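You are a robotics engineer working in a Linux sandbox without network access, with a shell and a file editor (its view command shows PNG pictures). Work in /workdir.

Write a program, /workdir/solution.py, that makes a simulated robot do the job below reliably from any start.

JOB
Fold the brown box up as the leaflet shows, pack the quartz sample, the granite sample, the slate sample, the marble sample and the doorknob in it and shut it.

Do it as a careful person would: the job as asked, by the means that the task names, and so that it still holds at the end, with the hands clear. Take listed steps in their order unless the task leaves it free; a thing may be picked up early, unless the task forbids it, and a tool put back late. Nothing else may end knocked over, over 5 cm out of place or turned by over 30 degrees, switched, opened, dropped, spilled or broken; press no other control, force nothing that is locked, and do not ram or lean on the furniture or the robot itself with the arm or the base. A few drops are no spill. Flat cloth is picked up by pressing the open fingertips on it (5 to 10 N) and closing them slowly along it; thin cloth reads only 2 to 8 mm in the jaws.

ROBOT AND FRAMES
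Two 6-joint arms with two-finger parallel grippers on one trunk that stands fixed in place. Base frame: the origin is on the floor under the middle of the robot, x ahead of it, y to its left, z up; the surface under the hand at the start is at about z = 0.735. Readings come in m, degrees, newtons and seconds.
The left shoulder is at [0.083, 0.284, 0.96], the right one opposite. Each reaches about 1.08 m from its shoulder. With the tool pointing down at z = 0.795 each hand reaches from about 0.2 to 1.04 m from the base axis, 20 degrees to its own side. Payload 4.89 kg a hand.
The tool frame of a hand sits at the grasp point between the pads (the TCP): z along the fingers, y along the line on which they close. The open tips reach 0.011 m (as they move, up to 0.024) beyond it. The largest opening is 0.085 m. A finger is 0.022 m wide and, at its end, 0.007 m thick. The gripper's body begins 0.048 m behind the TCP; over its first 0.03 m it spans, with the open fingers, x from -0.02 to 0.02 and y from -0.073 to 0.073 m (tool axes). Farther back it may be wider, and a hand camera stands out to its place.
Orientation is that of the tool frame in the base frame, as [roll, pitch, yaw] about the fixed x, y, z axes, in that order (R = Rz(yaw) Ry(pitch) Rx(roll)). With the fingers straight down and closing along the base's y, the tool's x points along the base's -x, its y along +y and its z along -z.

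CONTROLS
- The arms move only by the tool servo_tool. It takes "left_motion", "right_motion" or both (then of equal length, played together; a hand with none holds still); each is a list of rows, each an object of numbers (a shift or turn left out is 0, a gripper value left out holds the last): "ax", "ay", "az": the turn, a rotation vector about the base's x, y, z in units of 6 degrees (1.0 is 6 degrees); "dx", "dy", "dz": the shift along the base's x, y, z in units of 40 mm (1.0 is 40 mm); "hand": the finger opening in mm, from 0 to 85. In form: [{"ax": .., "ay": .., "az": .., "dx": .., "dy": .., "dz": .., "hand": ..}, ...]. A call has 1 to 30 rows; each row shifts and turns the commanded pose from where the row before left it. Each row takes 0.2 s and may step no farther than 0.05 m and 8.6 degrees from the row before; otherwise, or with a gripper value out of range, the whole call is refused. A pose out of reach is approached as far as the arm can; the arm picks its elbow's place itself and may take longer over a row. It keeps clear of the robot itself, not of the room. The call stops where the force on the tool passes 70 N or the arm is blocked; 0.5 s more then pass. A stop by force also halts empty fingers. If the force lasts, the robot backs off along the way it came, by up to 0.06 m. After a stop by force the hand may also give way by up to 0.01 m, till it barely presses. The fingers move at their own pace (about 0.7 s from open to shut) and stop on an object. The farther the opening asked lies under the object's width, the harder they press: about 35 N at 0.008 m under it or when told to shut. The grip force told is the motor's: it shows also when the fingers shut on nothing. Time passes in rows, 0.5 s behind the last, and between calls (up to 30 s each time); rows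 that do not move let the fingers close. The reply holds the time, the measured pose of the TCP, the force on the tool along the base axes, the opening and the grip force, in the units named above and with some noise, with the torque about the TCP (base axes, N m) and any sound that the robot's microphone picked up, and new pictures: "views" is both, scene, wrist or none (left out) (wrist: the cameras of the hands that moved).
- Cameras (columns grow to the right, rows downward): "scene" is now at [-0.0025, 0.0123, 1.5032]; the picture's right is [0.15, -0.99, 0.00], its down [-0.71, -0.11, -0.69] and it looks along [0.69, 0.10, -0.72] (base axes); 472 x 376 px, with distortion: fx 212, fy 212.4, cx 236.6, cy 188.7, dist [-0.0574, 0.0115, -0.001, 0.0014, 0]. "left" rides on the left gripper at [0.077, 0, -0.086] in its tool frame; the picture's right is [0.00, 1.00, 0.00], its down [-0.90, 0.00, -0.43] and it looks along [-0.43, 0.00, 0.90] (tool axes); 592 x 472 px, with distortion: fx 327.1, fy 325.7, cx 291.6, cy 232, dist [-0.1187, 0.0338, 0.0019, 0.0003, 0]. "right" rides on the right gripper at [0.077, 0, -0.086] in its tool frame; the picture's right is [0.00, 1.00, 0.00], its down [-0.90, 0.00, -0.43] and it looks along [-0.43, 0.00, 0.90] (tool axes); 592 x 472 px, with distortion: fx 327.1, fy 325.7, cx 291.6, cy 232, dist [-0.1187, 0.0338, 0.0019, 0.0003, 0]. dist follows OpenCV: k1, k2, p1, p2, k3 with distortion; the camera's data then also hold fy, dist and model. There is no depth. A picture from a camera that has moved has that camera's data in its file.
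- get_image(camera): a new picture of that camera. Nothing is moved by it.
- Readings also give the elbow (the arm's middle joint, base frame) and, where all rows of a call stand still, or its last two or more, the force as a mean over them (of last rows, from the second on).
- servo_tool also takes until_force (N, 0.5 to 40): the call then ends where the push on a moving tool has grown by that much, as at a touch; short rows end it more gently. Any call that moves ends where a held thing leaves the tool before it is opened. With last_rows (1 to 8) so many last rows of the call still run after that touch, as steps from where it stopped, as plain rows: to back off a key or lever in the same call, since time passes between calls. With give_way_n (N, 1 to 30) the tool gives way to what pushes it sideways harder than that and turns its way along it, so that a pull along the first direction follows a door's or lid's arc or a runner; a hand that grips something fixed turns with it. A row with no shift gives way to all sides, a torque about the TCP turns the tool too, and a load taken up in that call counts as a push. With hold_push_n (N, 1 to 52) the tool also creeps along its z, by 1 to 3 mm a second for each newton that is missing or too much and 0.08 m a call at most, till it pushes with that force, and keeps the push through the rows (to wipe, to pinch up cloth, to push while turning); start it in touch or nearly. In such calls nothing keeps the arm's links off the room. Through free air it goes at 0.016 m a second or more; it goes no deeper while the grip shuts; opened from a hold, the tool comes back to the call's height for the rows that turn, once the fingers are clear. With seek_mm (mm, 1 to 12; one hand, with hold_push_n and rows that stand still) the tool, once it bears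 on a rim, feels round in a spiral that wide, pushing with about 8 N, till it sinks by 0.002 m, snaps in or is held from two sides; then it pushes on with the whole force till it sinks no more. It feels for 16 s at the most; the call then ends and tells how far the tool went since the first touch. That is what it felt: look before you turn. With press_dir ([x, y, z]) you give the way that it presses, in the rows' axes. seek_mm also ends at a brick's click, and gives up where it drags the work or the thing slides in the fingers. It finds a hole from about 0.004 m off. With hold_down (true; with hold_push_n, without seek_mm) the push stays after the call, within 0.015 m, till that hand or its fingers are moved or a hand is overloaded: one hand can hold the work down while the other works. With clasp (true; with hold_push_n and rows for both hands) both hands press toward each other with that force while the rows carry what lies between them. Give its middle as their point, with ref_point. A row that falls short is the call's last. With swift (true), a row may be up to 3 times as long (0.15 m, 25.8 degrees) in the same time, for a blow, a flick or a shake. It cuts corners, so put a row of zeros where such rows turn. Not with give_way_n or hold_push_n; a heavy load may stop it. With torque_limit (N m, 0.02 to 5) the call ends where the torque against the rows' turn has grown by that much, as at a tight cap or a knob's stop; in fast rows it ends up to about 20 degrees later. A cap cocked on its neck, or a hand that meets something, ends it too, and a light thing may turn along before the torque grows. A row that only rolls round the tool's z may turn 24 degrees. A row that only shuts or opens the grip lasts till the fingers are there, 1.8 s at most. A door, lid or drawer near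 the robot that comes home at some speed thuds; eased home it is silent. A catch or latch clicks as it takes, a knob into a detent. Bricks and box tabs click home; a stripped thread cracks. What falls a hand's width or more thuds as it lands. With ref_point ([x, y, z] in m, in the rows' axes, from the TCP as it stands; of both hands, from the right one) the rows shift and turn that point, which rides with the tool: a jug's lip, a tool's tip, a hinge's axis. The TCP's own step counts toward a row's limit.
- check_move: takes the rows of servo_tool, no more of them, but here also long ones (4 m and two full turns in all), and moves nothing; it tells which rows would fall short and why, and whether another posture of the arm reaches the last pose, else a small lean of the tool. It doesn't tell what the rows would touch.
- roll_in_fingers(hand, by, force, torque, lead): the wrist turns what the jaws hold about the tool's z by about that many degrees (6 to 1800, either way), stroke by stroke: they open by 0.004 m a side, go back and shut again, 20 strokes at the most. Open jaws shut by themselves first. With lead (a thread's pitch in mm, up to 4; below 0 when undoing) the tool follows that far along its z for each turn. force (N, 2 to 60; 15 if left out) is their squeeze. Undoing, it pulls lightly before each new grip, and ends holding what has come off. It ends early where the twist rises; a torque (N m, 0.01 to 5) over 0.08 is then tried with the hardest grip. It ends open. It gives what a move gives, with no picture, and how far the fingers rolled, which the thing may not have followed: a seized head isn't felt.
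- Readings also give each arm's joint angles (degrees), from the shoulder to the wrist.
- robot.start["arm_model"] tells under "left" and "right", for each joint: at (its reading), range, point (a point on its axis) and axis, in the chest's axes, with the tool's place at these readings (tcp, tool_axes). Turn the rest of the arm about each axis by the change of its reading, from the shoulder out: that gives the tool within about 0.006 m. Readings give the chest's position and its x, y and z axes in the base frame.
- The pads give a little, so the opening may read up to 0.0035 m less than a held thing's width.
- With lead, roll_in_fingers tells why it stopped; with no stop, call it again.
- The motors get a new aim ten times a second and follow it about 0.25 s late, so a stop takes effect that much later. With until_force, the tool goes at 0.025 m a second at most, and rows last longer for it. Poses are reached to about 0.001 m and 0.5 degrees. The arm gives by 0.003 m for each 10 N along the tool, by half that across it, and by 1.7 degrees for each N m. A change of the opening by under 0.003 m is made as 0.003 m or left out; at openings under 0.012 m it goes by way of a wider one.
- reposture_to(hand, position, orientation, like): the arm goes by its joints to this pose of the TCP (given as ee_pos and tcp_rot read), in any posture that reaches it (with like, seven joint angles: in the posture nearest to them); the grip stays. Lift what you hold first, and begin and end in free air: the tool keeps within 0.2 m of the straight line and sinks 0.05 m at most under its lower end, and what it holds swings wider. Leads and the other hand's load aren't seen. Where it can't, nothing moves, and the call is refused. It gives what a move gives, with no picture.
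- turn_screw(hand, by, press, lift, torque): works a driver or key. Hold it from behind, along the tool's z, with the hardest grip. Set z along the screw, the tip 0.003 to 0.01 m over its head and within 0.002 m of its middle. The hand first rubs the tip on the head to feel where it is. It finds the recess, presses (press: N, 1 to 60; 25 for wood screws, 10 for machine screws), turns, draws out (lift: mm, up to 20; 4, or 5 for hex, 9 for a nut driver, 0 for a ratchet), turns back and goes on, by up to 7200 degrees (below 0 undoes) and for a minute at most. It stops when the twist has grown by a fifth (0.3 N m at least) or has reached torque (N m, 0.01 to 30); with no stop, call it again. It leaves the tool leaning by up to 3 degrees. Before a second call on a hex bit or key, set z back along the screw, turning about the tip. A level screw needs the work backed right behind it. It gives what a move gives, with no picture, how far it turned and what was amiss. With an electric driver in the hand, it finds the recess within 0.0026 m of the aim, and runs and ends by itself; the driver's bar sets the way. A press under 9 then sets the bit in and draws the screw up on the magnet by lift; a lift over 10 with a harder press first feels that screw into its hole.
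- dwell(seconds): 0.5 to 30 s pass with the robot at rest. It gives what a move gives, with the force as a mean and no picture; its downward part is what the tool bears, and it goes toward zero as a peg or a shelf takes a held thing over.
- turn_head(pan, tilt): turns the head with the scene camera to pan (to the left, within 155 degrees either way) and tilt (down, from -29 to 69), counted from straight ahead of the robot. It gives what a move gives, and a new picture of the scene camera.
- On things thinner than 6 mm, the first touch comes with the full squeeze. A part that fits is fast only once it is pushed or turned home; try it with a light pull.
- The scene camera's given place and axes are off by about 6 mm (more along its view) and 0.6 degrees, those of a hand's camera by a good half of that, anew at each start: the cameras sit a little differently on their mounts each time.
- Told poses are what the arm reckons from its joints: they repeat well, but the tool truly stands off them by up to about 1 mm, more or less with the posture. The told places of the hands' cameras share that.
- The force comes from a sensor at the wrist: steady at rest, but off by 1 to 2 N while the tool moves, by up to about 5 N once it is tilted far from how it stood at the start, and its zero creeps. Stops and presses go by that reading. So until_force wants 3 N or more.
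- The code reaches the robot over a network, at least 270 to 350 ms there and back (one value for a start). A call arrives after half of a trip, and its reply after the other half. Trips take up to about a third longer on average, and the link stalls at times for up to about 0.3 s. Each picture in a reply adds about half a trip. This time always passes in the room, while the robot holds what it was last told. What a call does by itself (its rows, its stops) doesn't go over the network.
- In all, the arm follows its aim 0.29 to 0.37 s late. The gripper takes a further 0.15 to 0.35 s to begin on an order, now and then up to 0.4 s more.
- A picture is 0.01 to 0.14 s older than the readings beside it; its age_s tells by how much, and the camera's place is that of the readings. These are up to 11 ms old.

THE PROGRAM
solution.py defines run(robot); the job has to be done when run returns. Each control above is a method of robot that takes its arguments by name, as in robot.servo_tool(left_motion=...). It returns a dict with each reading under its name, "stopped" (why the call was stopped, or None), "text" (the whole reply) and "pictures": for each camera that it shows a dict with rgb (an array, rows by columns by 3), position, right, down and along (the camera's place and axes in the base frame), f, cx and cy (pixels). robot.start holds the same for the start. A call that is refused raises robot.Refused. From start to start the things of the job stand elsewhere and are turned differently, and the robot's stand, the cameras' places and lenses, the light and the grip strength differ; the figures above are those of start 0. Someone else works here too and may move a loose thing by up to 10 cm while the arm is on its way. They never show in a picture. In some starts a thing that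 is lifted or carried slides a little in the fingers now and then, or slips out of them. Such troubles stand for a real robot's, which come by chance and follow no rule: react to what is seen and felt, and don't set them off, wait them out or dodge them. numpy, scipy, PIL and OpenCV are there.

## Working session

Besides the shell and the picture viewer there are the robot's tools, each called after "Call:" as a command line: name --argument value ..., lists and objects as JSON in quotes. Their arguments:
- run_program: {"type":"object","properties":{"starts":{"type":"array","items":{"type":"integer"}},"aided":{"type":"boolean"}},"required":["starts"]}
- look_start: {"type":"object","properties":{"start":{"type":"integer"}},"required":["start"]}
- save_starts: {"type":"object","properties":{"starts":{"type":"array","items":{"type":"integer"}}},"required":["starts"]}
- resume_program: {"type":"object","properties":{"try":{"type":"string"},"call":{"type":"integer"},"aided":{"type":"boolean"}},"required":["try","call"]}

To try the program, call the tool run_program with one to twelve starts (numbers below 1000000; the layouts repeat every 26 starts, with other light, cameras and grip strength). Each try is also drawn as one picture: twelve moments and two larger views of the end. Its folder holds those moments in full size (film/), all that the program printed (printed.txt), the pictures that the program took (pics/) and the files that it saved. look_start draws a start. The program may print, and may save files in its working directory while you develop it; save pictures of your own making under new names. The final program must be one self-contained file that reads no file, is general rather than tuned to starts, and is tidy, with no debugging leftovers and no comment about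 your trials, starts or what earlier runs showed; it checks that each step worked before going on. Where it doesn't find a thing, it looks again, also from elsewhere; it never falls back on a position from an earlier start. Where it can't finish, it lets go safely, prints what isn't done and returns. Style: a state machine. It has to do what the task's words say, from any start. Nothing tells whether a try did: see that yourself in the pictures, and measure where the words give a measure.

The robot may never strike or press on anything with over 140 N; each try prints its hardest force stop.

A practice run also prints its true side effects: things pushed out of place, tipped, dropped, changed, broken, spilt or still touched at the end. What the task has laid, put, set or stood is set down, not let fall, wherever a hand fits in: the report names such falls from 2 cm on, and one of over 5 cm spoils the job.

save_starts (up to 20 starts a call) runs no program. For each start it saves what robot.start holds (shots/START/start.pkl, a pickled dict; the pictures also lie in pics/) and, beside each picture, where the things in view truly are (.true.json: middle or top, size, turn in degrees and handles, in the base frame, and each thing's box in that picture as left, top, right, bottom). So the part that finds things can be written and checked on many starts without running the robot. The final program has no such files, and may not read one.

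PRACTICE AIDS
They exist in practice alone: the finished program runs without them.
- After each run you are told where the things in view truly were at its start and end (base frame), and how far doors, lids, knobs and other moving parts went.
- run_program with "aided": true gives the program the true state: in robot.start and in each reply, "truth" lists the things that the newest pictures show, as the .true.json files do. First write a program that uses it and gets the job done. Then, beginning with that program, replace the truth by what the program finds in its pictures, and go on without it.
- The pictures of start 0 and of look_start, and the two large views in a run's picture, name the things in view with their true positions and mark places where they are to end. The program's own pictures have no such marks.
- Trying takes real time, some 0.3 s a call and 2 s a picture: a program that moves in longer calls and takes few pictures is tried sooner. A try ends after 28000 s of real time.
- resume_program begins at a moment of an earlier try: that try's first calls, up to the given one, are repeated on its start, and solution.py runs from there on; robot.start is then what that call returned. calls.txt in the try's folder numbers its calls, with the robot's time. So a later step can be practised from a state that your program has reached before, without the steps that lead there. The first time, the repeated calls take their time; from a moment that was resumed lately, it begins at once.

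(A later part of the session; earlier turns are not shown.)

```bash
cd /workdir && cat dev/src/a_base.py dev/src/b_hands.py
```

```text
"""Fold the flat brown box, pack the four samples and the doorknob in it and shut it.

Lengths are in millimetres and angles in degrees. Most poses are given in the box frame: its origin is on the
table under the middle of the box's base, u points away from the robot, v toward the lid and z up.

Card springs back, so every crease is bent well past its right angle while the other hand holds the work down.
After each step a hand camera measures where the box is and how its panels stand.
"""
from collections import Counter, namedtuple
from contextlib import contextmanager
from itertools import product
import re
import weakref

import cv2
import numpy as np
from scipy import ndimage, optimize
from scipy.spatial import KDTree
from scipy.spatial.transform import Rotation

X, Y, Z = np.eye(3)
HANDS = ('left', 'right')
TABLE_Z = 735.0


class Setback(Exception):
    """A step could not be carried out."""


def sin(angle):
    return np.sin(np.radians(angle))


def cos(angle):
    return np.cos(np.radians(angle))


def vec(*parts):
    return np.array(parts, float)


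def turned(axis, angle):
    return Rotation.from_rotvec(np.asarray(axis) * np.radians(angle)).as_matrix()


def wrapped(angle, period=360):
    return (angle + period / 2) % period - period / 2


# ------------------------------------------------------------------ the box

CARD = 3.0
WALL_TOP = 51.0
Panel = namedtuple('Panel', 'parent hinge out outline')


def both_halves(half):
    return half + [(-u, v) for u, v in reversed(half)]


def cut_pattern():
    """Each panel's parent, a point of its crease, the way it extends from there and its outline, all laid flat."""
    panels = {
        'base': Panel(None, (0, 0), (0, 1), both_halves([(76.5, -81.6), (76.5, 81.6)])),
        'front wall': Panel('base', (0, -81.6), (0, -1), both_halves([(76.5, -81.6), (76.5, -129.8)])),
        'wall top': Panel('front wall', (0, -129.8), (0, -1), both_halves([(73.5, -129.8), (73.5, -136.6)])),
        'inner wall': Panel('wall top', (0, -136.6), (0, -1), both_halves(
            [(73.5, -136.6), (70.5, -183), (58, -183), (58, -185.7), (25, -185.7), (25, -183)])),
        'back wall': Panel('base', (0, 81.6), (0, 1), both_halves([(76.5, 81.6), (76.5, 129.7)])),
        'lid': Panel('back wall', (0, 129.7), (0, 1), both_halves([(72, 129.7), (72, 282.8)])),
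        'flap': Panel('lid', (0, 282.8), (0, 1), both_halves([(66.5, 282.8), (55.5, 321.5)])),
    }
    for name, s in (('near', -1), ('far', 1)):
        side = f'{name} side'
        for panel, parent, (u, v), (du, dv), outline in (
                (side, 'base', (76.5, 0), (1, 0), [(76.5, -78.3), (124.5, -78.3), (124.5, 78.3), (76.5, 78.3)]),
                (f'{name} front ear', side, (76.5, -78.3), (0, -1),
                 [(79.5, -78.3), (79.5, -138.5), (112, -138.5), (122.5, -119), (122.5, -78.3)]),
                (f'{name} back ear', side, (76.5, 78.3), (0, 1),
                 [(79.5, 78.3), (79.5, 132.5), (112, 132.5), (122.5, 113), (122.5, 78.3)]),
                (f'{name} wing', 'lid', (72, 235), (1, 0),
                 [(72, 135), (88, 142), (102, 157), (111.5, 178), (111.5, 259), (72, 275)])):
            panels[panel] = Panel(parent, (s * u, v), (s * du, dv), [(s * a, b) for a, b in outline])
    return panels


PANELS = cut_pattern()


def reach_of(name):
    """How far a panel extends from its crease."""
    panel = PANELS[name]
    return max(np.subtract(corner, panel.hinge) @ panel.out for corner in panel.outline)


class Crease(namedtuple('Crease', 'point out up')):
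    """A point of a crease, and the panel's direction and inner normal before it is bent."""

    def direction(self, angle):
        return self.out * cos(angle) + self.up * sin(angle)

    def normal(self, angle):
        return self.up * cos(angle) - self.out * sin(angle)

    def back(self, angle, radius):
        """The point on the panel's outer face at this distance from the crease."""
        return self.point + radius * self.direction(angle) - CARD / 2 * self.normal(angle)

    def moved(self, shift):
        return self._replace(point=self.point + shift)


def placing(name, angles):
    """The turn and shift that take a panel from the flat pattern to where it stands, in the box frame."""
    panel = PANELS[name]
    if panel.parent is None:
        return np.eye(3), np.zeros(3)
    turn, shift = placing(panel.parent, angles)
    bend = turned(np.cross(vec(*panel.out, 0), Z), angles.get(name, 0))
    hinge = vec(*panel.hinge, CARD / 2)
    return turn @ bend, shift + turn @ (hinge - bend @ hinge)


def crease_of(name, angles=None):
    panel = PANELS[name]
    turn, shift = placing(panel.parent, angles or {})
    return Crease(turn @ vec(*panel.hinge, CARD / 2) + shift, turn @ vec(*panel.out, 0), turn @ Z)


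class Frame(namedtuple('Frame', 'x y yaw')):
    """A frame that lies on the table."""

    @property
    def axes(self):
        return turned(Z, self.yaw)

    def to_base(self, points):
        return np.asarray(points) @ self.axes.T + vec(self.x, self.y, TABLE_Z)

    def from_base(self, points):
        return (np.asarray(points) - vec(self.x, self.y, TABLE_Z)) @ self.axes


# ------------------------------------------------------------------ the hands

Pose = namedtuple('Pose', 'tip axes opening', defaults=[0])
DOWN = turned(Y, 180)
STILL = {'dx': 0.0}
FINGER_HALF_WIDTH = 11.0
FINGER_HALF_THICKNESS = 7.0
GIVE = 0.45                 # how far the arm yields to a push, per newton
DRAG_LAG = 4.5              # how far a dragging hand moves before the card follows
SHUT_FINGERS = np.array([(x, side * np.interp(depth, [0, 25, 60], [6.5, 7.5, 28]), -depth)
                         for x in (-FINGER_HALF_WIDTH, FINGER_HALF_WIDTH) for side in (-1, 1) for depth in range(50)])


def leaning(right=0, back=0, yaw=0):
    """Fingers down, the wrist leaning to the right (-v) and back toward the robot (-u); yaw turns all of it."""
    return turned(Z, yaw) @ turned(Y, -back) @ turned(X, right) @ DOWN


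def finger_reach(opening):
    """How far the fingertips reach beyond the TCP: they swing on an arc."""
    return np.sqrt(57.5 ** 2 - (min(opening, 85) / 2 - 5.5) ** 2) - 33


def finger_at(point, axes, opening, side):
    """The pose that puts the tip of one finger (on side +-1 of the tool's y) at this point."""
    return Pose(point - side * opening / 2 * axes[:, 1], axes, opening)


def finger_hull(pose):
    """Points in and on both fingers, which thicken toward the gripper's body."""
    depths = np.arange(0, 62, 3)
    points = [(x, side * (pose.opening / 2 + share * thickness), -depth)
              for depth, thickness in zip(depths, np.interp(depths, (8, 12, 34, 41), (6.5, 11.5, 11.5, 31)))
              for x, side, share in product((-FINGER_HALF_WIDTH, 0, FINGER_HALF_WIDTH), (-1, 1), (0, 0.33, 0.67, 1))]
    return pose.tip + points @ pose.axes.T


def shifted(pose, u=0, v=0, z=0):
    return pose._replace(tip=pose.tip + vec(u, v, z))


def at_height(pose, z):
    return pose._replace(tip=vec(*pose.tip[:2], z))


class Hands:
    """Moves the fingertips along paths that are given in a frame on the table."""

    def __init__(self, robot):
        self.robot, self.reply, self.frame = robot, robot.start, Frame(0, 0, 0)
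        self.aim, self.told_opening, self.clicks = {}, {}, 0
        for hand in HANDS:
            self.aim[hand] = self.tcp(hand)
            self.told_opening[hand] = min(round(self.opening(hand)), 85)

    def call(self, control, **arguments):
        self.reply = getattr(self.robot, control)(**arguments)
        self.clicks += sum(line.count('click') for line in self.reply['text'].splitlines() if line.startswith('heard'))
        return self.reply

    def tcp(self, hand):
        axes = Rotation.from_euler('xyz', self.reply[hand + '_tcp_rot'], degrees=True).as_matrix()
        return 1000 * np.array(self.reply[hand + '_ee_pos']), axes

    def opening(self, hand):
        return 1000 * self.reply[hand + '_opening']

    def grips(self, hand):
        return self.reply[hand + '_gripper_force'] > 10 and self.opening(hand) > 4

    def force(self, hand):
        return np.array(self.reply[hand + '_ft_force']) @ self.frame.axes

    def pose(self, hand):
        """Where the hand is, with the opening that it was last told."""
        position, axes = self.tcp(hand)
        opening = self.told_opening[hand]
        tip = self.frame.from_base(position + finger_reach(opening) * axes[:, 2])
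        return Pose(tip, self.frame.axes.T @ axes, opening)

    def target(self, pose):
        axes = self.frame.axes @ pose.axes
        return self.frame.to_base(pose.tip) - finger_reach(pose.opening) * axes[:, 2], axes

    def rows(self, paths, step, turn):
        """Rows that take the hands through their paths in step, and the row at which each waypoint is reached."""
        legs = {}
        for hand, path in paths.items():
            stops = [self.aim[hand]] + [self.target(pose) for pose in path]
            legs[hand] = [(b[0] - a[0], Rotation.from_matrix(b[1] @ a[1].T).as_rotvec(degrees=True))
                          for a, b in zip(stops, stops[1:])]
        counts = np.max([[max(1, np.linalg.norm(shift) / step, np.linalg.norm(spin) / turn) for shift, spin in leg]
                         for leg in legs.values()], axis=0)
        counts = np.ceil(counts).astype(int)
        rows = {hand: [] for hand in paths}
        for hand, path in paths.items():
            opening = self.told_opening[hand]
            for pose, (shift, spin), count in zip(path, legs[hand], counts):
                row = dict(zip(('dx', 'dy', 'dz', 'ax', 'ay', 'az'), (np.r_[shift / 40, spin / 6] / count).tolist()))
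                first = row if pose.opening == opening else dict(row, hand=float(pose.opening))
                rows[hand] += [first] + [row] * (count - 1)
                opening = pose.opening
        return rows, np.cumsum(counts)

    def play(self, rows, options):
        """Returns None if all rows ran as asked, else the number of the row in which they stopped, and why."""
        total = len(next(iter(rows.values())))
        for first in range(0, total, 30):
            motions = {hand + '_motion': part[first:first + 30] for hand, part in rows.items()}
            reply = self.call('servo_tool', **motions, **options)
            if reply['stopped']:
                row = re.search(r'row (\d+)', reply['stopped'])
                return first + (int(row.group(1)) if row else 1), reply['stopped']
            if 'out of reach' in reply['text']:
                return first + 30, 'out of reach'
        return None

    def move(self, step=45, turn=8, rest=0, carrying=False, touch=None, **paths):
        """Runs through the hands' waypoints; returns False if a touch or the loss of the load ended it early."""
        for _ in range(4):
            rows, ends = self.rows(paths, step, turn)
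            stop = self.play({hand: part + [STILL] * rest for hand, part in rows.items()},
                             {'until_force': touch} if touch else {})
            if stop is None:
                for hand, path in paths.items():
                    self.aim[hand], self.told_opening[hand] = self.target(path[-1]), path[-1].opening
                return True
            row, reason = stop
            leg = min(np.searchsorted(ends, row), len(ends) - 1)
            for hand, path in paths.items():
                self.aim[hand], self.told_opening[hand] = self.tcp(hand), path[leg].opening
            if 'held thing' in reason:
                if carrying and not all(map(self.grips, paths)):
                    return False
            elif reason != 'out of reach':
                if touch and 'limit' not in reason:
                    return False
                break
            paths = {hand: path[leg:] for hand, path in paths.items()}
        raise Setback(reason)

    def go(self, hand, *path, **how):
        return self.move(**{hand: path}, **how)

    def settle(self, hand, *path, **how):
        """A move that ends at rest in free air, where the aim can be set right after a press."""
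        self.go(hand, *path, rest=1, **how)
        if np.linalg.norm(self.aim[hand][0] - self.tcp(hand)[0]) > 1.5:
            self.aim[hand] = self.tcp(hand)

    def rise(self, hand, height):
        pose = self.pose(hand)
        self.settle(hand, at_height(pose, max(pose.tip[2], height)))

    def grip(self, hand, opening):
        self.call('servo_tool', **{hand + '_motion': [{'hand': float(opening)}]})
        self.told_opening[hand] = opening
        return self.opening(hand)

    def wait(self, seconds):
        if seconds:
            self.call('dwell', seconds=seconds)

    def hold_down(self, hand, newtons=35):
        """Presses down from just above the card and keeps pressing until this hand moves again."""
        self.call('servo_tool', **{hand + '_motion': [STILL] * 6},
                  hold_push_n=newtons, hold_down=True, press_dir=[0, 0, -1])
        self.bear(hand)
        if self.force(hand)[2] < 0.7 * newtons:
            raise Setback(f'the {hand} hand does not bear on the card')

    def drag(self, goal, newtons=10, **presses):
        """Presses the fingertips on the card below them and slides it along until the frame lies at the goal."""
        start, change = np.array(self.frame), np.subtract(goal, self.frame)
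        count = int(np.clip(max(np.hypot(*change[:2]) / 7, abs(change[2]) / 1.5), 3, 21))
        stops = [Frame(*(start + share * change)) for share in np.linspace(0, 1, count + 1)[1:]]
        paths = {hand: [pose._replace(tip=self.frame.from_base(stop.to_base(pose.tip)),
                                      axes=self.frame.axes.T @ stop.axes @ pose.axes) for stop in stops]
                 for hand, pose in presses.items()}
        for hand, path in paths.items():
            travel = path[-1].tip - presses[hand].tip
            path.append(shifted(path[-1], *travel * (0.07 + DRAG_LAG / (np.linalg.norm(travel) + 0.5))))
        rows, _ = self.rows(paths, 45, 8)
        self.call('servo_tool', **{hand + '_motion': [STILL] * 6 + rows[hand] + [STILL] * 2 for hand in rows},
                  hold_push_n=newtons, press_dir=[0, 0, -1])
        self.frame = goal
        for hand in presses:
            self.bear(hand)

    def bear(self, hand):
        """Takes note that a press has left the arm's aim below the place where its hand is."""
        position, axes = self.tcp(hand)
        self.aim[hand] = position - GIVE * self.force(hand)[2] * Z, axes

    def picture(self, hand):
        """A picture from the hand's camera; with a grainy camera, the mean of several."""
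        picture = self.robot.get_image(camera=hand)['pictures'][hand]
        rgb = picture['rgb'].astype(np.float32)
        grain = np.median(np.abs(rgb - cv2.GaussianBlur(rgb, (0, 0), 1.5))[:250]) / rgb[:250].mean()
        more = [self.robot.get_image(camera=hand)['pictures'][hand]['rgb'] for _ in range(min(3, int(8000 * grain ** 2)))]
        return dict(picture, rgb=np.mean([rgb] + more, axis=0, dtype=np.float32))
```

```bash
cd /workdir && cat dev/src/d_moves.py
```

```text
# ------------------------------------------------------------------ ways to bend card

def astride(crease, lean):
    """Tool axes with the jaws across a crease and the wrist leaning outward, and the side of the outer finger."""
    side = np.sign(crease.out @ (X + Y))
    return leaning(right=-side * lean, yaw=-90 if abs(crease.out @ X) > 0.5 else 0), side


def peel(hands, crease, length, lift=38, push=13):
    """Starts a panel that lies flat on the table: a left fingertip presses on its cut edge and carries it up."""
    axes, side = astride(crease, 7)

    def pose(angle, radius, z):
        return finger_at(crease.back(angle, radius) + z * Z, axes, 40, side)

    hands.go('left', pose(0, length + 7, 70), pose(0, length + 7, 5), rest=3)
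    unloaded = hands.force('left')
    z, radius = -0.7, length - 4
    hands.go('left', pose(0, length + 6, z), step=3.5, rest=3)
    z += np.clip(0.3 * ((hands.force('left') - unloaded)[2] - 1.5), -0.5, 2)
    for _ in range(3):
        hands.go('left', pose(0, radius, z), step=3.5, rest=3)
        missing = push - (hands.force('left') - unloaded) @ crease.out
        if missing < 2:
            break
        radius -= min(4, GIVE * missing)
    hands.go('left', *[pose(angle, radius, z) for angle in np.linspace(0, lift, 7)[1:]], step=5, rest=2)
    carried = (hands.force('left') - unloaded) @ crease.out > 4
    hands.go('left', pose(0, length + 7, length * sin(lift)), step=15)
    return carried


def bend_over(hands, crease, length, start, top, seconds, lean, bite=10, opening=24, pinch=0):
    """The left hand's outer finger takes a panel by its edge and bends it over."""
    axes, side = astride(crease, lean)

    def pose(angle, clear=0):
        if angle < 90 - lean:
            point = crease.back(angle, length + clear - np.interp(angle, [20, 50], [pinch, 0])) + bite * axes[:, 2]
        else:
            point = crease.back(angle, length - bite)
        return finger_at(point, axes, opening, side)

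    outside = pose(start, clear=9 + pinch)
    hands.go('left', at_height(outside, max(hands.pose('left').tip[2], 30)), rest=3)
    hands.go('left', outside, step=20)
    hands.go('left', *map(pose, np.linspace(start, top, 17)), step=10, rest=2)
    hands.wait(seconds)
    away = finger_at(crease.point + length * crease.out + (length + 25) * Z, axes, opening, side)
    hands.go('left', *map(pose, np.linspace(top, min(top - 65, 70), 6)), away, step=20)


def bend_near_side(hands, start, top, seconds):
    """The shut right hand comes up under the side that overhangs the table and bends it over."""
    crease = crease_of('near side').moved(-40 * Y)

    def pose(angle):
        axes = leaning(back=np.interp(angle, [90, 160], [48, 20]), yaw=np.interp(angle, [60, 140], [20, 0]))
        return Pose(crease.back(angle, 36) + FINGER_HALF_WIDTH * axes[:, 0], axes)

    hands.go('right', shifted(pose(start), u=-22, z=90), shifted(pose(start), u=-22))
    hands.go('right', *map(pose, np.linspace(start, top, 17)), step=12, rest=2)
    hands.wait(seconds)
    hands.go('right', *map(pose, np.linspace(top, 75, 5)[1:]), shifted(pose(75), u=-10, z=50), step=20)


def pushing(crease, angle, radius, axes, length, span):
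    """The pose at which the shut fingers just touch a panel's outer face; span is its extent in z or v."""
    direction, normal = crease.direction(angle), crease.normal(angle)
    along = np.abs(np.cross(crease.out, crease.up))
    hull = SHUT_FINGERS @ axes.T
    outward, sideways = radius + hull @ direction, hull @ along
    behind = (outward > 0) & (outward < length) & (sideways > span[0]) & (sideways < span[1])
    return Pose(crease.back(angle, radius) - (hull @ normal)[behind].max() * normal, axes)


def sweep(hands, hand, pose, start, top, leave, seconds=0, step=12):
    """Comes down outside a standing panel, pushes it round to top and leaves upward from the angle leave."""
    hands.go(hand, at_height(pose(start), 85), at_height(pose(start), 60))
    if not hands.go(hand, pose(start), touch=8):
        raise Setback('the fingers came down on something')
    hands.go(hand, *map(pose, np.linspace(start, top, int((top - start) / 13) + 2)[1:]), step=step, rest=3)
    hands.wait(seconds)
    back = np.linspace(top, leave, int((top - leave) / 22) + 2)[1:]
    hands.go(hand, *map(pose, back), at_height(pose(leave), 85), step=20)


def bend_ear(hands, name, start, top, seconds=0):
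    """Folds an ear in from its standing side."""
    hand, axes, radius = ('right', leaning(30, 15), 38) if 'front' in name else ('left', leaning(-30), 34)
    crease = crease_of(name, {PANELS[name].parent: 90}).moved(24 * Z)
    sweep(hands, hand, lambda angle: pushing(crease, angle, radius, axes, 57, (-21, 22)), start, top, 60, seconds)


def nudge_side(hands, name, top):
    """Pushes a standing side to the angle top: inward from outside or, for less than 90, outward from inside."""
    crease = crease_of(name).moved(-50 * Y)
    if top < 90:
        crease, top = crease._replace(out=-crease.out), 180 - top
    sweep(hands, 'right', lambda angle: pushing(crease, angle, 36, leaning(30, 15), 48, (-40, 40)),
          65, top, 70, step=6)


LIFT_SPOT = vec(-60, -166.6, 0)


def raise_front_wall(hands, top):
    """The shut right hand lifts the front wall by a spot of the inner wall that overhangs the table."""
    crease, axes = crease_of('front wall').moved(LIFT_SPOT[0] * X), leaning(back=50)
    radius = (LIFT_SPOT - crease.point) @ crease.out

    def pose(angle):
        point = crease.back(angle, radius) - FINGER_HALF_THICKNESS * sin(max(angle, 0)) * crease.normal(angle)
        return Pose(point + FINGER_HALF_WIDTH * axes[:, 0], axes)

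    hands.go('right', shifted(pose(-11), u=-35, z=100), shifted(pose(-11), u=-35))
    hands.go('right', *map(pose, np.linspace(-11, top, 12)), step=16, rest=2)
    out = shifted(pose(0.4 * top), u=-35)
    hands.go('right', *map(pose, np.linspace(top, 0.4 * top, 5)[1:]), out, shifted(out, z=50), step=20)


ROLL_U = -15.0
WALL_V = -78.3              # the middle of the doubled front wall
TABS = 2                    # each clicks as it drops into its slot


def roll_front_wall(hands):
    """One right finger stands the front wall up and the other one rolls the inner wall down."""
    def behind(wall, top, lean):
        crease = crease_of('wall top', {'front wall': wall}).moved(ROLL_U * X)
        clear = max(0, FINGER_HALF_THICKNESS * sin(wall + top + lean))
        return finger_at(crease.back(top, 33) - clear * crease.normal(top), leaning(lean), 46, 1)

    def astride_wall(lean, z, opening):
        return finger_at(vec(ROLL_U, -83.1, z), leaning(lean), opening, -1)

    start = behind(30, 8, 28)
    hands.go('right', shifted(start, v=-25, z=80), shifted(start, v=-25), behind(36, 10, 30))
    hands.go('right', behind(55, 12, 40), behind(72, 18, 50), behind(85, 28, 55), astride_wall(55, 36, 46), step=12)
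    for lean, z, opening in ((45, 30, 46), (35, 25, 46), (22, 22, 46), (10, 22, 36), (0, 5, 36), (0, 5, 24)):
        hands.go('right', astride_wall(lean, z, opening), step=5, turn=4, rest=2)
        if hands.force('right')[2] > 25:
            raise Setback('the inner wall does not roll')


def pinch_front_wall(hands):
    """Pinches the inner wall to the front wall. Its tabs may wedge on the base; a little lift frees them."""
    pinch = Pose(vec(ROLL_U, WALL_V + 1, 5), DOWN)
    for _ in range(4):
        hands.go('right', pinch, step=2, rest=6)
        if hands.opening('right') > 11:
            hands.go('right', shifted(pinch, z=5), step=2, rest=3)
        if hands.opening('right') < 11:
            return
        hands.go('right', shifted(pinch, v=6)._replace(opening=24), step=3, rest=3)
    raise Setback('the inner wall does not close up')


def press_tabs_home(hands):
    """The left hand presses on the wall's top while the right one eases its pinch and pinches again."""
    pinch = hands.pose('right')
    above = Pose(vec(48, pinch.tip[1] - 1, 62), leaning(-35, yaw=-35))
    hands.go('left', shifted(above, v=60, z=25), above, rest=2)
    hands.go('left', at_height(above, WALL_TOP - 4), step=3, rest=2)
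    for _ in range(4):
        hands.go('right', pinch._replace(opening=14), rest=6)
        if hands.clicks >= TABS:
            break
        hands.go('right', pinch, rest=6)
    hands.go('left', above, shifted(above, v=100, z=40))
    hands.go('right', pinch._replace(opening=30), rest=5)
    hands.rise('right', 70)


def press_front_wall(hands, u, depth):
    """Presses on the wall's top to send its tabs home."""
    above = Pose(vec(u, WALL_V, 62), DOWN)
    hands.go('right', at_height(above, 70), above, rest=3)
    hands.go('right', at_height(above, WALL_TOP - depth), step=3, rest=3)
    hands.rise('right', 75)


def under_lid(wall, lid, u, radius):
    """The shut left hand behind the lid's end, for these angles of back wall and lid."""
    lean, bite = 50, 15
    axes, crease = leaning(-lean), crease_of('lid', {'back wall': wall}).moved(u * X)
    edge = crease.back(lid, radius)
    tip = edge + bite * (axes[:, 2] if wall + lid < 90 - lean else -crease.direction(lid))
    return Pose(tip + FINGER_HALF_THICKNESS * np.clip((180 - wall - lid - lean) / 15, -1, 1) * axes[:, 1], axes)


def raise_back_wall(hands, top):
    """Swings back wall and lid up by the wing that overhangs the table, and lets them sink back."""
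    def pose(wall):
        return under_lid(wall, 0, -92, 141.7)

    hands.go('left', shifted(pose(-2), v=30, z=90), shifted(pose(-2), v=25))
    hands.go('left', *map(pose, np.linspace(-2, top, 13)), step=18, rest=2)
    hands.go('left', *map(pose, (80, 65, 50, 35, 25)), shifted(pose(25), v=70), step=30)


def over_corner(lid, radius=56, back=0):
    """The open left hand with one finger behind the back wall and the other on the lid."""
    opening = 70
    point = crease_of('lid', {'back wall': 90}).back(lid, radius)
    axes = leaning(-np.degrees(np.arccos((83.1 - point[1]) / opening)))
    return finger_at(point - back * axes[:, 2], axes, opening, -1)


def swing_lid_over(hands, wall):
    """Stands the back wall up and creases the lid, so that both stay leaning over the box."""
    start = max(8, wall - 19)
    low = under_lid(start, 0, 0, 153.1)
    hands.go('left', shifted(low, v=40, z=90), shifted(low, v=30))
    hands.go('left', *[under_lid(angle, 0, 0, 153.1) for angle in np.linspace(start, 90, 9)],
             *[under_lid(90, angle, 0, 153.1) for angle in (10, 20, 30, 40, 50, 60, 68)], step=18, rest=2)
    hands.go('left', *[under_lid(90, angle, 0, 153.1) for angle in (55, 40, 25, 10)], over_corner(40, back=90),
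             step=25)


def tuck_lid(hands, lid):
    """The left hand brings the lid down while the right one pushes its flap in past the front wall.

    The finger on the lid leads: the one behind the back wall would push the box along if it came first.
    """
    def at_flap(v, z):
        return Pose(vec(0, v, z) - FINGER_HALF_THICKNESS * leaning(15)[:, 1], leaning(15))

    lead = np.clip(lid + 20, 50, 66)
    hands.move(left=[over_corner(40, back=90)], right=[at_flap(-150, 120)])
    hands.move(left=[over_corner(lead - 12, back=55), over_corner(lead, back=25), over_corner(66, back=8),
                     over_corner(66)],
               right=[at_flap(-135, 110), at_flap(-125, 85), at_flap(-125, 85), at_flap(-110, 80)], step=10, rest=2)
    hands.go('right', at_flap(-88, 79), at_flap(-75, 69), at_flap(-60, 62), step=5, rest=2)
    for angle, radius, v, z in ((74, 56, -61, 58), (80, 58, -66, 57), (85, 60, -69, 57)):
        hands.move(left=[over_corner(angle, radius)], right=[at_flap(v, z)], step=4, turn=2, rest=2)
    hands.go('right', at_flap(-95, 58), at_flap(-110, 100), step=10)
    hands.go('left', over_corner(91, 62), step=4, turn=2, rest=2)
    hands.go('left', over_corner(91, 62, back=80), step=10)


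def press_lid(hands):
    above = Pose(vec(0, -55, 100), leaning(20))
    hands.go('right', above, at_height(above, 62))
    hands.go('right', at_height(above, WALL_TOP - 1), step=3, rest=2)
    hands.go('right', above, step=10)
```

```bash
cd /workdir && sed -n 1,330p dev/src/e_job.py
```

```text
# ------------------------------------------------------------------ the job

SIDES = ('near side', 'far side')
FRONT_EARS = ('near front ear', 'far front ear')
BACK_EARS = ('near back ear', 'far back ear')
WINGS = ('near wing', 'far wing')
LID = ('lid', 'flap') + WINGS
SET_SHARE = 0.55            # the share of a bend that the card keeps
EAR_BENT_BACK = -28         # bending a side over bends its ears back against the end walls
OVERHANG_X = 46.0           # the base's middle lies this far from the table's edge while the box is folded
PLACES = dict(zip(THINGS, ((-33, -37), (33, -37), (-33, 15), (33, 15), (0, 55))))
LOWEST_V = -19              # with a full grip the hand gets no nearer to the front wall
SHALLOW = 17                # with the fingertips this high the gripper's body clears the walls
SQUEEZE = 12                # an opening well under the width of any thing
Grip = namedtuple('Grip', 'solid pose width hang')

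FRONT_LOCKED = {'front wall': 90, 'wall top': 81, 'inner wall': 98, **dict.fromkeys(SIDES + FRONT_EARS, 90)}
FRONT_SPRUNG = [{'front wall': 52, 'wall top': top, 'inner wall': inner, **dict.fromkeys(SIDES + FRONT_EARS, 87)}
                for top, inner in ((45, 55), (45, 20), (15, 5))]
LID_SHUT = {'back wall': 88, 'lid': 92, 'flap': 87}
LID_SPRUNG = {'back wall': 53, 'lid': 45, 'flap': 66}

OVER_BLANK = Pose(vec(18, 60, 250), leaning(back=1))
OVER_FRONT = Pose(vec(15, -100, 185), leaning(12))
OVER_BACK = Pose(vec(15, 125, 185), leaning(-12))
OVER_LID = Pose(vec(10, 285, 185), leaning(-15))
OVER_TRAY = Pose(vec(15, -30, 185), leaning(8))
LEFT_ASIDE = Pose(vec(0, 370, 150), DOWN)


def gripping(kind, yaw):
    """Tool axes for gripping a thing. The knob lies farthest away, so for it the wrist leans more."""
    return leaning(back=18 if kind == 'knob' else 10, yaw=yaw)


class Job:
    """The state machine. A state attempts one step, looks at what came of it and returns the next state's name."""

    STEPS = {
        'survey': 'find the box and the things to pack',
        'free_blank': 'stroke the cloth off the flat box',
        'place_blank': 'slide the flat box to the edge of the table',
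        'calibrate': 'measure the flat box closely',
        'fold_far_side': 'fold the far side up',
        'fold_near_side': 'fold the near side up',
        'fold_front_ears': 'fold the front ears in',
        'square_sides': 'square the sides',
        'raise_front': 'raise the front wall',
        'roll_front': 'roll the inner wall in',
        'lock_front': 'lock the inner wall',
        'shift_box': 'slide the box over to the things',
        'fold_back_ears': 'fold the back ears in',
        'raise_back': 'raise the back wall',
        'hold_lid': 'lay the lid back',
        'fold_wings': 'fold the wings in',
        'fold_flap': 'fold the flap in',
        'free_lid': 'let go of the lid',
        'pack': 'pack the samples and the doorknob',
        'swing_lid': 'swing the lid over',
        'shut_lid': 'shut the lid',
        'slide_back': 'slide the box back from the edge',
    }
    MOST_VISITS = {'place_blank': 10, 'fold_front_ears': 7, 'fold_back_ears': 7, 'fold_wings': 7, 'pack': 18}

    def __init__(self, robot):
        self.hands, self.eyes = Hands(robot), Eyes()
        self.angles = self.eyes.angles
        self.troubles = (Setback, robot.Refused)
        self.state, self.visits = 'survey', Counter()
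        self.holder = self.cloth = self.goal_y = self.fallen = self.free_spot = None
        self.things, self.bent_to = {}, {}

    def run(self):
        try:
            while self.state != 'done':
                self.visits[self.state] += 1
                if self.visits[self.state] > self.MOST_VISITS.get(self.state, 5):
                    raise Setback('it does not come right')
                self.state = getattr(self, self.state)()
            print('The box is folded, packed and shut.')
        except self.troubles as trouble:
            self.give_up(trouble)

    @contextmanager
    def attempt(self):
        """Moves that may go wrong: the hands then back off, and the state goes on to look."""
        try:
            yield
        except self.troubles as trouble:
            print(f'Trouble while trying to {self.STEPS[self.state]}: {trouble}')
            self.back_off()

    def back_off(self):
        """Lifts each hand that is not holding the work down clear of it."""
        for hand in HANDS:
            if hand != self.holder:
                try:
                    if self.hands.grips(hand):
                        self.release(hand)
                    self.hands.rise(hand, 110)
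                except self.troubles as trouble:
                    print(f'Could not lift the {hand} hand: {trouble}')

    def release(self, hand):
        """Sets down what the hand grips, right where it is, and opens."""
        self.hands.go(hand, at_height(self.hands.pose(hand), 3), step=3, touch=4)
        self.hands.grip(hand, min(85, round(self.hands.opening(hand)) + 10))

    def give_up(self, trouble):
        self.holder = None
        self.back_off()
        steps = list(self.STEPS)
        print(f'Could not {self.STEPS[self.state]}: {trouble}.')
        print('Not done: ' + '; '.join(self.STEPS[step] for step in steps[steps.index(self.state):]) + '.')

    # ---- looking, holding and sliding

    def view(self, hand, pose=None):
        if pose:
            with self.attempt():
                self.hands.settle(hand, pose)
        return View(hand, self.hands.picture(hand), self.hands.opening(hand), self.eyes.mounts[hand])

    def over_table(self, x, y, height, lean):
        """The open hand over a spot that is given in the base frame."""
        frame = self.hands.frame
        return Pose(frame.from_base(vec(x, y, TABLE_Z + height)), frame.axes.T @ leaning(back=lean), 85)

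    def look(self, hand, pose, *names, panels=PANELS, cases=({},)):
        """Measures the box's place and the named panels' angles, from elsewhere if need be."""
        aside = 50 if hand == 'left' else -50
        for shift, least_fit in (((0, 0, 0), 0.15), ((0, 0, 70), 0.13), ((-30, aside, 40), 0.11), ((0, 0, 20), 0.08)):
            view = self.view(hand, shifted(pose, *shift))
            if self.eyes.track(view, names, panels, cases, least_fit):
                self.hands.frame = self.eyes.frame
                return view
        raise Setback('the box is not to be seen')

    def bears(self, hand):
        return self.holder == hand and self.hands.force(hand)[2] > 15

    def hold(self, hand, pose, height=95):
        if not self.bears(hand):
            self.let_go()
            self.hands.go(hand, at_height(pose, height), pose)
            self.hands.hold_down(hand)
            self.holder = hand

    def hold_base(self):
        self.hold('left', Pose(vec(10, 40, 8), leaning(-35)))

    def let_go(self, height=75):
        if self.holder:
            hand, self.holder = self.holder, None
            self.hands.rise(hand, height)

    @property
    def goal(self):
        return Frame(self.eyes.edge + OVERHANG_X, self.goal_y, 0)

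    def is_placed(self, slack=1.0):
        """Whether the box lies square to the table's edge and overhangs it by as much as it should."""
        return np.all(np.abs(np.subtract(self.eyes.frame, self.goal)) < slack * vec(7, 15, 2.5))

    def drag_box(self, right_v, goal):
        """Both hands press on the box and slide it to the goal."""
        hands = self.hands
        left, right = Pose(vec(10, 205, 7), leaning(-8, 8)), Pose(vec(10, right_v, 7), leaning(20, 18))
        self.let_go(90)
        hands.move(left=[at_height(left, 90), left], right=[at_height(right, 90), right])
        hands.drag(goal, left=left, right=right)
        self.eyes.frame = goal
        hands.rise('left', 75)
        hands.rise('right', 75)

    def next_bend(self, name, first, wanted, most):
        """How far to bend a panel: as far as first, and on later tries by what it has fallen short."""
        if name in self.bent_to and self.angles[name] > 0.7 * wanted:
            first = self.bent_to[name] + max(0, wanted - self.angles[name]) / SET_SHARE
        self.bent_to[name] = min(first, most)
        return self.bent_to[name]

    def fold_off_table(self, name, crease, top, seconds, lean, bite):
        """Bends a panel over with the left hand, peeling it off the table first if it still lies there."""
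        length, rest = reach_of(name), self.angles[name]
        if rest < 15 and not any(peel(self.hands, crease, length, push=push) for push in (15, 19)):
            raise Setback(f'the {name} slips off the fingertip')
        start = max(np.degrees(np.arcsin((bite + 4) / length)), min(rest - 15, 60))
        bend_over(self.hands, crease, length, start, top, seconds, lean, bite)
        self.angles[name] = SET_SHARE * top

    # ---- getting ready

    def survey(self):
        """Finds the flat box, the table's edge and the things."""
        for spot in (None, (700, 220), (620, 120), (800, 300)):
            view = self.view('left', spot and self.over_table(*spot, 330, lean=3))
            if self.eyes.find_blank(view) and self.eyes.find_edge(view):
                break
        else:
            raise Setback('no flat box is to be seen on a table')
        self.hands.frame = self.eyes.frame
        self.find_things(list(THINGS), self.eyes.frame.y - 290)
        self.goal_y = max(thing.frame.y for thing in self.things.values()) + 250
        return 'place_blank'

    def find_things(self, names, y):
        """Looks over the table about this y, from one place after another, until the named things are sure."""
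        found = []
        for dx, dy, height, lean in ((0, 0, 250, 8), (-20, 60, 210, 4), (60, -40, 200, 14), (0, 110, 250, 8),
                                     (0, -110, 250, 8), (-70, 0, 250, 0)):
            view = self.view('right', self.over_table(self.eyes.edge + 130 + dx, y + dy, height, lean))
            found = distinct(found + self.eyes.things(view))
            self.things = named(found, names)
            if sum(thing.fit > SURE_FIT for thing in self.things.values()) == len(names):
                return
        if not self.things:
            raise Setback('nothing is to be seen of the ' + ', the '.join(names))

    def place_blank(self):
        """Drags the flat box square to the table's edge, so that its near panels can be reached from below."""
        hands, eyes = self.hands, self.eyes
        hands.go('right', self.over_table(eyes.edge + 60, self.goal_y - 330, 200, lean=8))
        view = self.view('left', OVER_BLANK)
        if not eyes.find_blank(view):
            return 'survey'
        eyes.find_edge(view)
        hands.frame, self.cloth = eyes.frame, eyes.cloth_on_blank(view)
        if self.cloth is not None:
            return 'free_blank'
        if self.is_placed():
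            return 'calibrate'
        with self.attempt():
            self.drag_box(-105, self.goal)
        return 'place_blank'

    def free_blank(self):
        """The right hand holds the flat box while the left one strokes the cloth off it; then the box backs off."""
        hands = self.hands
        stroke = Pose(vec(*self.cloth, 90), leaning(back=28, yaw=-15))
        with self.attempt():
            hands.go('left', stroke)
            self.hold('right', Pose(vec(-20, -15, 9), leaning(back=35, yaw=45), 80))
            hands.go('left', at_height(stroke, 5), touch=4)
            hands.drag(Frame(*hands.frame.to_base(45 * X)[:2], hands.frame.yaw), 18, left=hands.pose('left'))
            hands.rise('left', 110)
            hands.frame = self.eyes.frame
            self.drag_box(-105, Frame(*hands.frame.to_base(-35 * X)[:2], hands.frame.yaw))
        return 'place_blank'

    def calibrate(self):
        """Views of the flat box with each hand turned two ways tell how the cameras sit and where the box is."""
        views = [self.view('left', OVER_BLANK), self.view('left', Pose(vec(0, 70, 220), leaning(yaw=-90)))]
        self.hands.go('left', Pose(vec(90, 200, 170), leaning(yaw=-90), 40))
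        views += [self.view('right', Pose(vec(0, -70, 220), leaning(back=5, yaw=90))),
                  self.view('right', Pose(vec(5, -60, 205), leaning(14, 6)))]
        if not self.eyes.calibrate(views, self.eyes.frame):
            return 'place_blank'
        self.eyes.find_edge(views[0])
        self.hands.frame = self.eyes.frame
        return 'fold_far_side'

    # ---- folding, in the leaflet's order

    def fold_far_side(self):
        with self.attempt():
            self.hold('right', Pose(vec(-18, -30, 8), leaning(40)))
            top = self.next_bend('far side', 165, 88, 174)
            self.fold_off_table('far side', crease_of('far side').moved(30 * Y), top, 8, lean=10, bite=12)
            self.angles.update({'far front ear': EAR_BENT_BACK, 'far back ear': EAR_BENT_BACK})
        self.look('left', Pose(vec(30, 90, 185), leaning(yaw=-90), 24), 'far side')
        return 'fold_near_side' if self.angles['far side'] > 83 else 'fold_far_side'

    def fold_near_side(self):
        with self.attempt():
            if not self.is_placed(4):
                self.drag_box(0, self.goal)
            else:
                if self.holder == 'right':
                    self.let_go()
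                self.hands.go('right', Pose(vec(-130, -90, 110), leaning(back=40, yaw=20)))
                self.hold_base()
                top = self.next_bend('near side', 164, 88, 174)
                bend_near_side(self.hands, min(self.angles['near side'] - 22, 60), top, 8)
                self.angles.update({'near side': 89, 'near front ear': EAR_BENT_BACK, 'near back ear': EAR_BENT_BACK})
        self.look('right', OVER_FRONT, *SIDES, *FRONT_EARS)
        return 'fold_front_ears' if self.angles['near side'] > 83 else 'fold_near_side'

    def fold_ear(self, name, first, wanted):
        start = min(self.angles[name] - 17, 55 if self.angles[name] > 50 else EAR_BENT_BACK - 17)
        top = self.next_bend(name, first, wanted, 175)
        bend_ear(self.hands, name, start, top, 3 * (top == 175))
        self.angles[name] = wanted

    def fold_front_ears(self):
        """Folds one ear for each visit. A side that leans inward would drive its ear into the base."""
        with self.attempt():
            self.hold_base()
            ear = next(name for name in FRONT_EARS if self.angles[name] < 74)
            if self.angles[PANELS[ear].parent] > 91.5:
                nudge_side(self.hands, PANELS[ear].parent, 72)
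            self.fold_ear(ear, 160, 83)
        self.look('right', OVER_FRONT, *SIDES, *FRONT_EARS)
        return 'square_sides' if min(self.angles[name] for name in FRONT_EARS) >= 74 else 'fold_front_ears'

    def square_sides(self):
        """Folding the ears pulls the sides outward, and then the ears stand too high for the wall top."""
        tries = self.visits['square_sides']
        with self.attempt():
            self.hold_base()
            for name in reversed(SIDES):
                if self.angles[name] < 88:
                    nudge_side(self.hands, name, 90 + 7 * tries)
        self.look('right', OVER_FRONT, *SIDES, *FRONT_EARS)
        return 'raise_front' if min(self.angles[name] for name in SIDES) > 87.5 - 1.5 * tries else 'square_sides'

    def raise_front(self):
        with self.attempt():
            if not self.is_placed(3) or self.hands.frame.to_base(LIFT_SPOT)[0] > self.eyes.edge - 5:
                self.drag_box(0, self.goal)
            else:
                self.hold_base()
                raise_front_wall(self.hands, 85)
                self.angles.update({'front wall': 41, 'wall top': 3, 'inner wall': 1})
        self.look('right', OVER_FRONT, *SIDES, *FRONT_EARS, 'front wall')
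        return 'roll_front' if self.angles['front wall'] > 34 else 'raise_front'

    def roll_front(self):
        self.hands.clicks = 0
```

```bash
cd /workdir && sed -n 330,620p dev/src/e_job.py
```

```text
        self.hands.clicks = 0
        with self.attempt():
            self.hold_base()
            roll_front_wall(self.hands)
            pinch_front_wall(self.hands)
            self.let_go()
            press_tabs_home(self.hands)
        return self.check_front()

    def lock_front(self):
        """Presses along the top of a wall that stands, but whose tabs have not both been heard to go home."""
        with self.attempt():
            self.hold_base()
            for u in (ROLL_U, 40, -40):
                if self.hands.clicks < TABS:
                    press_front_wall(self.hands, u, 1 + 3 * self.visits['lock_front'])
        return self.check_front()

    def check_front(self):
        self.look('right', OVER_FRONT, cases=[FRONT_LOCKED] + FRONT_SPRUNG)
        if self.angles['front wall'] < 90:
            return 'roll_front'
        return 'shift_box' if self.hands.clicks >= TABS or self.visits['lock_front'] > 1 else 'lock_front'

    def shift_box(self):
        """Draws the box toward the things by its front wall, so that the right hand can reach the lid."""
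        hands = self.hands
        if self.visits['shift_box'] == 1:
            self.find_things(list(THINGS), self.goal_y - 284)
            self.goal_y = min(self.goal_y, max(thing.frame.y for thing in self.things.values()) + 155)
        pinch = Pose(vec(ROLL_U, WALL_V, 15), DOWN, 30)
        with self.attempt():
            self.let_go(100)
            hands.go('right', at_height(pinch, 80), at_height(pinch, 60))
            if not hands.go('right', pinch, touch=8):
                raise Setback('the fingers came down on something')
            hands.go('right', pinch._replace(opening=0), rest=6)
            hands.frame = self.eyes.frame = self.goal
            hands.go('right', pinch._replace(opening=0), step=12, rest=2)
            hands.go('right', pinch, rest=5)
            hands.rise('right', 90)
        self.look('left', OVER_BACK, *BACK_EARS)
        return 'fold_back_ears' if self.is_placed(1.5) else 'shift_box'

    def hold_tray(self):
        self.hold('right', Pose(vec(0, 5, 8), leaning(22)))

    def fold_back_ears(self):
        """Folds one ear for each visit."""
        with self.attempt():
            for ear in [name for name in BACK_EARS if self.angles[name] < 84][:1]:
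                self.hold_tray()
                self.fold_ear(ear, 174, 92)
        self.look('left', OVER_BACK, *BACK_EARS)
        if not self.is_placed(3):
            return 'shift_box'
        return 'raise_back' if min(self.angles[name] for name in BACK_EARS) >= 84 else 'fold_back_ears'

    def raise_back(self):
        with self.attempt():
            self.hold_tray()
            raise_back_wall(self.hands, 97)
            self.hands.rise('left', 150)
            self.angles['back wall'] = 34
        self.look('left', shifted(OVER_LID, v=30, z=50), 'back wall')
        return 'hold_lid' if self.angles['back wall'] > 22 else 'raise_back'

    def hold_lid(self):
        """The right hand presses the lid down on the table; the light tray rocks up behind it."""
        hands, axes = self.hands, leaning(35, 10)
        with self.attempt():
            self.let_go(110)
            hands.move(left=[LEFT_ASIDE], right=[Pose(vec(0, 120, 190), axes)])
            hands.go('right', Pose(vec(0, 175, 140), axes))
            hands.go('right', Pose(vec(0, 190, 60), axes), Pose(vec(0, 190, 10), axes), step=15)
            hands.hold_down('right')
            self.holder = 'right'
        if not self.bears('right'):
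            self.look('right', OVER_TRAY, 'back wall')
            return 'hold_lid'
        self.angles['back wall'] = 0
        return self.check_lid()

    def check_lid(self, *names):
        """Looks at the lid that the right hand holds down and tells what it still needs."""
        if not self.bears('right'):
            self.holder = None
            self.back_off()
            self.look('right', OVER_TRAY, 'back wall')
            return 'hold_lid'
        self.hands.rise('left', 110)
        self.look('left', OVER_LID, *names, panels=LID)
        if min(self.angles[name] for name in WINGS) < 88:
            return 'fold_wings'
        return 'fold_flap' if self.angles['flap'] < 56 else 'free_lid'

    def fold_wings(self):
        """Folds one wing for each visit."""
        hands = self.hands
        name = next(name for name in WINGS if self.angles[name] < 88)
        crease, seconds = crease_of(name), 5 if name in self.bent_to else 2
        with self.attempt():
            hands.go('left', Pose(vec(0, 260, 110) + 110 * crease.out, leaning(yaw=-90), 40))
            if name == 'near wing':
                start = np.clip(self.angles[name] - 15, 0, 50)
                bend_over(hands, crease, reach_of(name), start, 178, seconds, lean=22, opening=40, pinch=4)
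            else:
                self.fold_off_table(name, crease, 178, seconds, lean=12, bite=10)
            self.angles[name], self.bent_to[name] = 98, 178
        return self.check_lid(name)

    def fold_flap(self):
        """The flap is left short of square: pressing on the inner wall, it is what keeps the lid shut."""
        with self.attempt():
            self.fold_off_table('flap', crease_of('flap'), self.next_bend('flap', 130, 66, 150), 0, lean=12, bite=10)
        return self.check_lid('flap')

    def free_lid(self):
        hands, pose = self.hands, self.hands.pose('right')
        with self.attempt():
            hands.go('left', LEFT_ASIDE)
            self.holder = None
            hands.settle('right', shifted(pose, v=-10, z=50), shifted(pose, v=-60, z=130), step=20)
        self.angles['back wall'] = 30
        return 'pack'

    # ---- packing

    def pack(self):
        """Looks into the box and fills the first free place. What has fallen is picked up and set down anew."""
        inside = self.eyes.contents(self.look('right', OVER_TRAY, 'back wall'))
        filled = [name for name in THINGS if name != self.fallen and any(self.lies_at(thing, name) for thing in inside)]
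        all_in = sorted(thing.solid.kind for thing in inside) == sorted(kind for kind, _ in THINGS.values())
        if len(filled) == len(THINGS) or all_in and not self.fallen:
            return 'swing_lid'
        name, self.fallen = self.fallen or next(name for name in THINGS if name not in filled), None
        alike = [other for other in THINGS if THINGS[other][0] == THINGS[name][0] and other not in filled]
        strays = [thing for thing in inside
                  if thing.solid.kind == THINGS[name][0] and not any(self.lies_at(thing, other) for other in filled)]
        just_seen = bool(strays) or name not in self.things
        if not strays and just_seen:
            self.find_things(alike, self.eyes.frame.y - 190)
        thing = strays[0] if strays else self.things.pop(name if name in self.things else next(iter(self.things)))
        with self.attempt():
            others = [other for other in inside + list(self.things.values()) if apart(other, thing.frame) > 20]
            if not self.put(self.pick(thing, others, just_seen), *PLACES[name]):
                self.fallen = name
                self.eyes.falls.append(self.hands.tcp('right')[0][:2])
        return 'pack'

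    def spot_of(self, thing):
        """A thing's u, v and yaw."""
        frame = self.eyes.frame
        return *frame.from_base(vec(*thing.frame[:2], 0))[:2], wrapped(thing.frame.yaw - frame.yaw, 180)

    def lies_at(self, thing, name):
        solid, (u, v, yaw) = thing.solid, self.spot_of(thing)
        square = solid.kind == 'knob' or abs(yaw) < 15
        low = thing.floor + solid.top[:, 2].max() < WALL_TOP - 10
        near = np.all(np.abs(vec(u, v) - PLACES[name]) < (9, 9 + (FLAT[1] - solid.width) / 2))
        return solid.kind == THINGS[name][0] and square and low and near

    def grips_for(self, thing):
        """Ways to grip a thing, the best first: across it or along it, deep or shallow, wide or tight."""
        solid, (u, v, yaw) = thing.solid, self.spot_of(thing)
        deep, yaw = thing.floor + solid.middle - 4, 0 if solid.length == solid.width else yaw
        for turn, off, z, room in product((0, 90), (0, 7, -7), (deep, max(deep, SHALLOW)), (18, 8)):
            axes, width = gripping(solid.kind, wrapped(yaw + turn, 180)), solid.length if turn else solid.width
            tip = vec(u, v, z) + (7 * axes[:, 2] + off * axes[:, 0]) * (1, 1, 0)
            yield Grip(solid, Pose(tip, axes, width + room), width, z - thing.floor - solid.foot[:, 2].min())

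    def has_room(self, pose, others):
        """Whether the fingers are clear of the box's walls and of the other things."""
        hull = finger_hull(pose)
        blocked = (hull[:, 2] < WALL_TOP - 1) & (np.abs(np.abs(hull[:, :2]).max(axis=1) - 78) < 5)
        for other in others:
            within = other.frame.from_base(self.eyes.frame.to_base(hull - other.floor * Z))
            blocked |= np.all(np.abs(within) < np.abs(other.solid.top).max(axis=0), axis=1)
        return not blocked.any()

    def pick(self, thing, others, just_seen):
        """Looks at a thing closely and grips it; returns the grip."""
        hands, pose = self.hands, next(self.grips_for(thing)).pose
        view = self.view('right', pose._replace(tip=pose.tip - 105 * pose.axes[:, 2]))
        thing = self.eyes.closer(view, thing) or just_seen and thing.fit > 0.2 and thing
        if not thing:
            raise Setback('the thing is no longer where it was')
        grip = next((grip for grip in self.grips_for(thing) if self.has_room(grip.pose, others)), None)
        if grip is None:
            raise Setback('there is no room for the fingers')
        hands.go('right', at_height(grip.pose, 80), shifted(grip.pose, z=28))
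        if not hands.go('right', grip.pose, touch=6) and hands.pose('right').tip[2] > grip.pose.tip[2] + 5:
            raise Setback('the fingers came down on something')
        width = round(hands.grip('right', SQUEEZE))
        if not hands.grips('right'):
            hands.grip('right', grip.pose.opening)
            raise Setback('the thing is not in the grip')
        self.free_spot = self.free_spot or thing
        return grip._replace(width=max(width, thing.solid.width))

    def set_down(self, pose, lowest, opening):
        """Lowers the held thing until it touches, and opens."""
        self.hands.go('right', at_height(pose, lowest), step=3, touch=4)
        self.hands.go('right', self.hands.pose('right')._replace(opening=opening), rest=4)

    def put(self, grip, u, v):
        """Carries the held thing to its place; returns whether it got there.

        A sample that is gripped by its ends does not fit in. It is set down on the board, to be gripped anew.
        """
        hands, start, high = self.hands, self.hands.pose('right'), WALL_TOP + 9 + grip.hang
        by_its_ends = grip.width > FLAT[0] - 8
        if by_its_ends:
            goal = start._replace(tip=vec(*self.spot_of(self.free_spot)[:2], BOARD + grip.hang))
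        else:
            axes = gripping(grip.solid.kind, 90 * (grip.solid.kind == 'knob'))
            goal = start._replace(tip=vec(u, max(v, LOWEST_V), CARD + grip.hang) + 7 * axes[:, 2] * (1, 1, 0), axes=axes)
        path = [at_height(start, high), at_height(goal, high)]
        if start.tip[1] < -135 and not by_its_ends:
            over_wall = [goal._replace(tip=vec(15, v, z)) for v, z in ((-135, high), (-60, high), (-48, high - 10))]
            path = [at_height(start, high - 24), *over_wall, at_height(goal, high - 12)]
        hands.go('right', *path, shifted(goal, z=25), step=25, carrying=True)
        if not hands.grips('right'):
            print('The thing has slipped out of the fingers.')
            hands.rise('right', 85)
            return False
        self.set_down(goal, goal.tip[2] - 6, grip.width + 8)
        if v < LOWEST_V and not by_its_ends:
            hands.go('right', at_height(hands.pose('right'), SHALLOW), rest=1)
            hands.grip('right', SQUEEZE)
            lifted = shifted(hands.pose('right'), z=3)
            moved = shifted(lifted, v=v - LOWEST_V)
            hands.go('right', lifted, moved, step=6)
            self.set_down(moved, SHALLOW - 5, grip.width + 6)
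        hands.go('right', at_height(hands.pose('right'), 85), step=20)
        return not by_its_ends

    # ---- shutting

    def swing_lid(self):
        aside = Pose(vec(15, -170, 200), leaning(25))
        with self.attempt():
            self.hands.go('right', aside)
            swing_lid_over(self.hands, self.angles['back wall'])
            self.angles.update({'back wall': 51, 'lid': 34})
        self.look('right', aside, 'back wall', 'lid')
        return 'shut_lid' if self.angles['back wall'] + self.angles['lid'] > 65 else 'swing_lid'

    def lid_is_shut(self):
        self.look('right', OVER_TRAY, 'lid', cases=(LID_SHUT, LID_SPRUNG))
        return self.angles['back wall'] + self.angles['lid'] > 175

    def shut_lid(self):
        with self.attempt():
            tuck_lid(self.hands, self.angles['lid'])
            press_lid(self.hands)
        self.hands.go('left', Pose(vec(0, 260, 170), leaning(-15), 70))
        return 'slide_back' if self.lid_is_shut() else 'shut_lid'

    def slide_back(self):
        """Pushes the shut box by its near side until it stands wholly on the table."""
        hands = self.hands
        push = Pose(vec(-78 - FINGER_HALF_WIDTH, 0, 16), leaning(back=15), 85)
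        travel = self.eyes.edge + 90 - hands.frame.x
        with self.attempt():
            hands.go('right', shifted(push, u=-20, z=70), shifted(push, u=-20))
            hands.go('right', shifted(push, u=travel), step=8)
            hands.go('right', shifted(push, u=travel - 20), shifted(push, u=travel - 20, z=70))
            hands.frame = self.eyes.frame = hands.frame._replace(x=hands.frame.x + travel)
        if not self.lid_is_shut():
            return 'shut_lid'
        return 'done' if hands.frame.x > self.eyes.edge + 77 else 'slide_back'


def run(robot):
    Job(robot).run()
```

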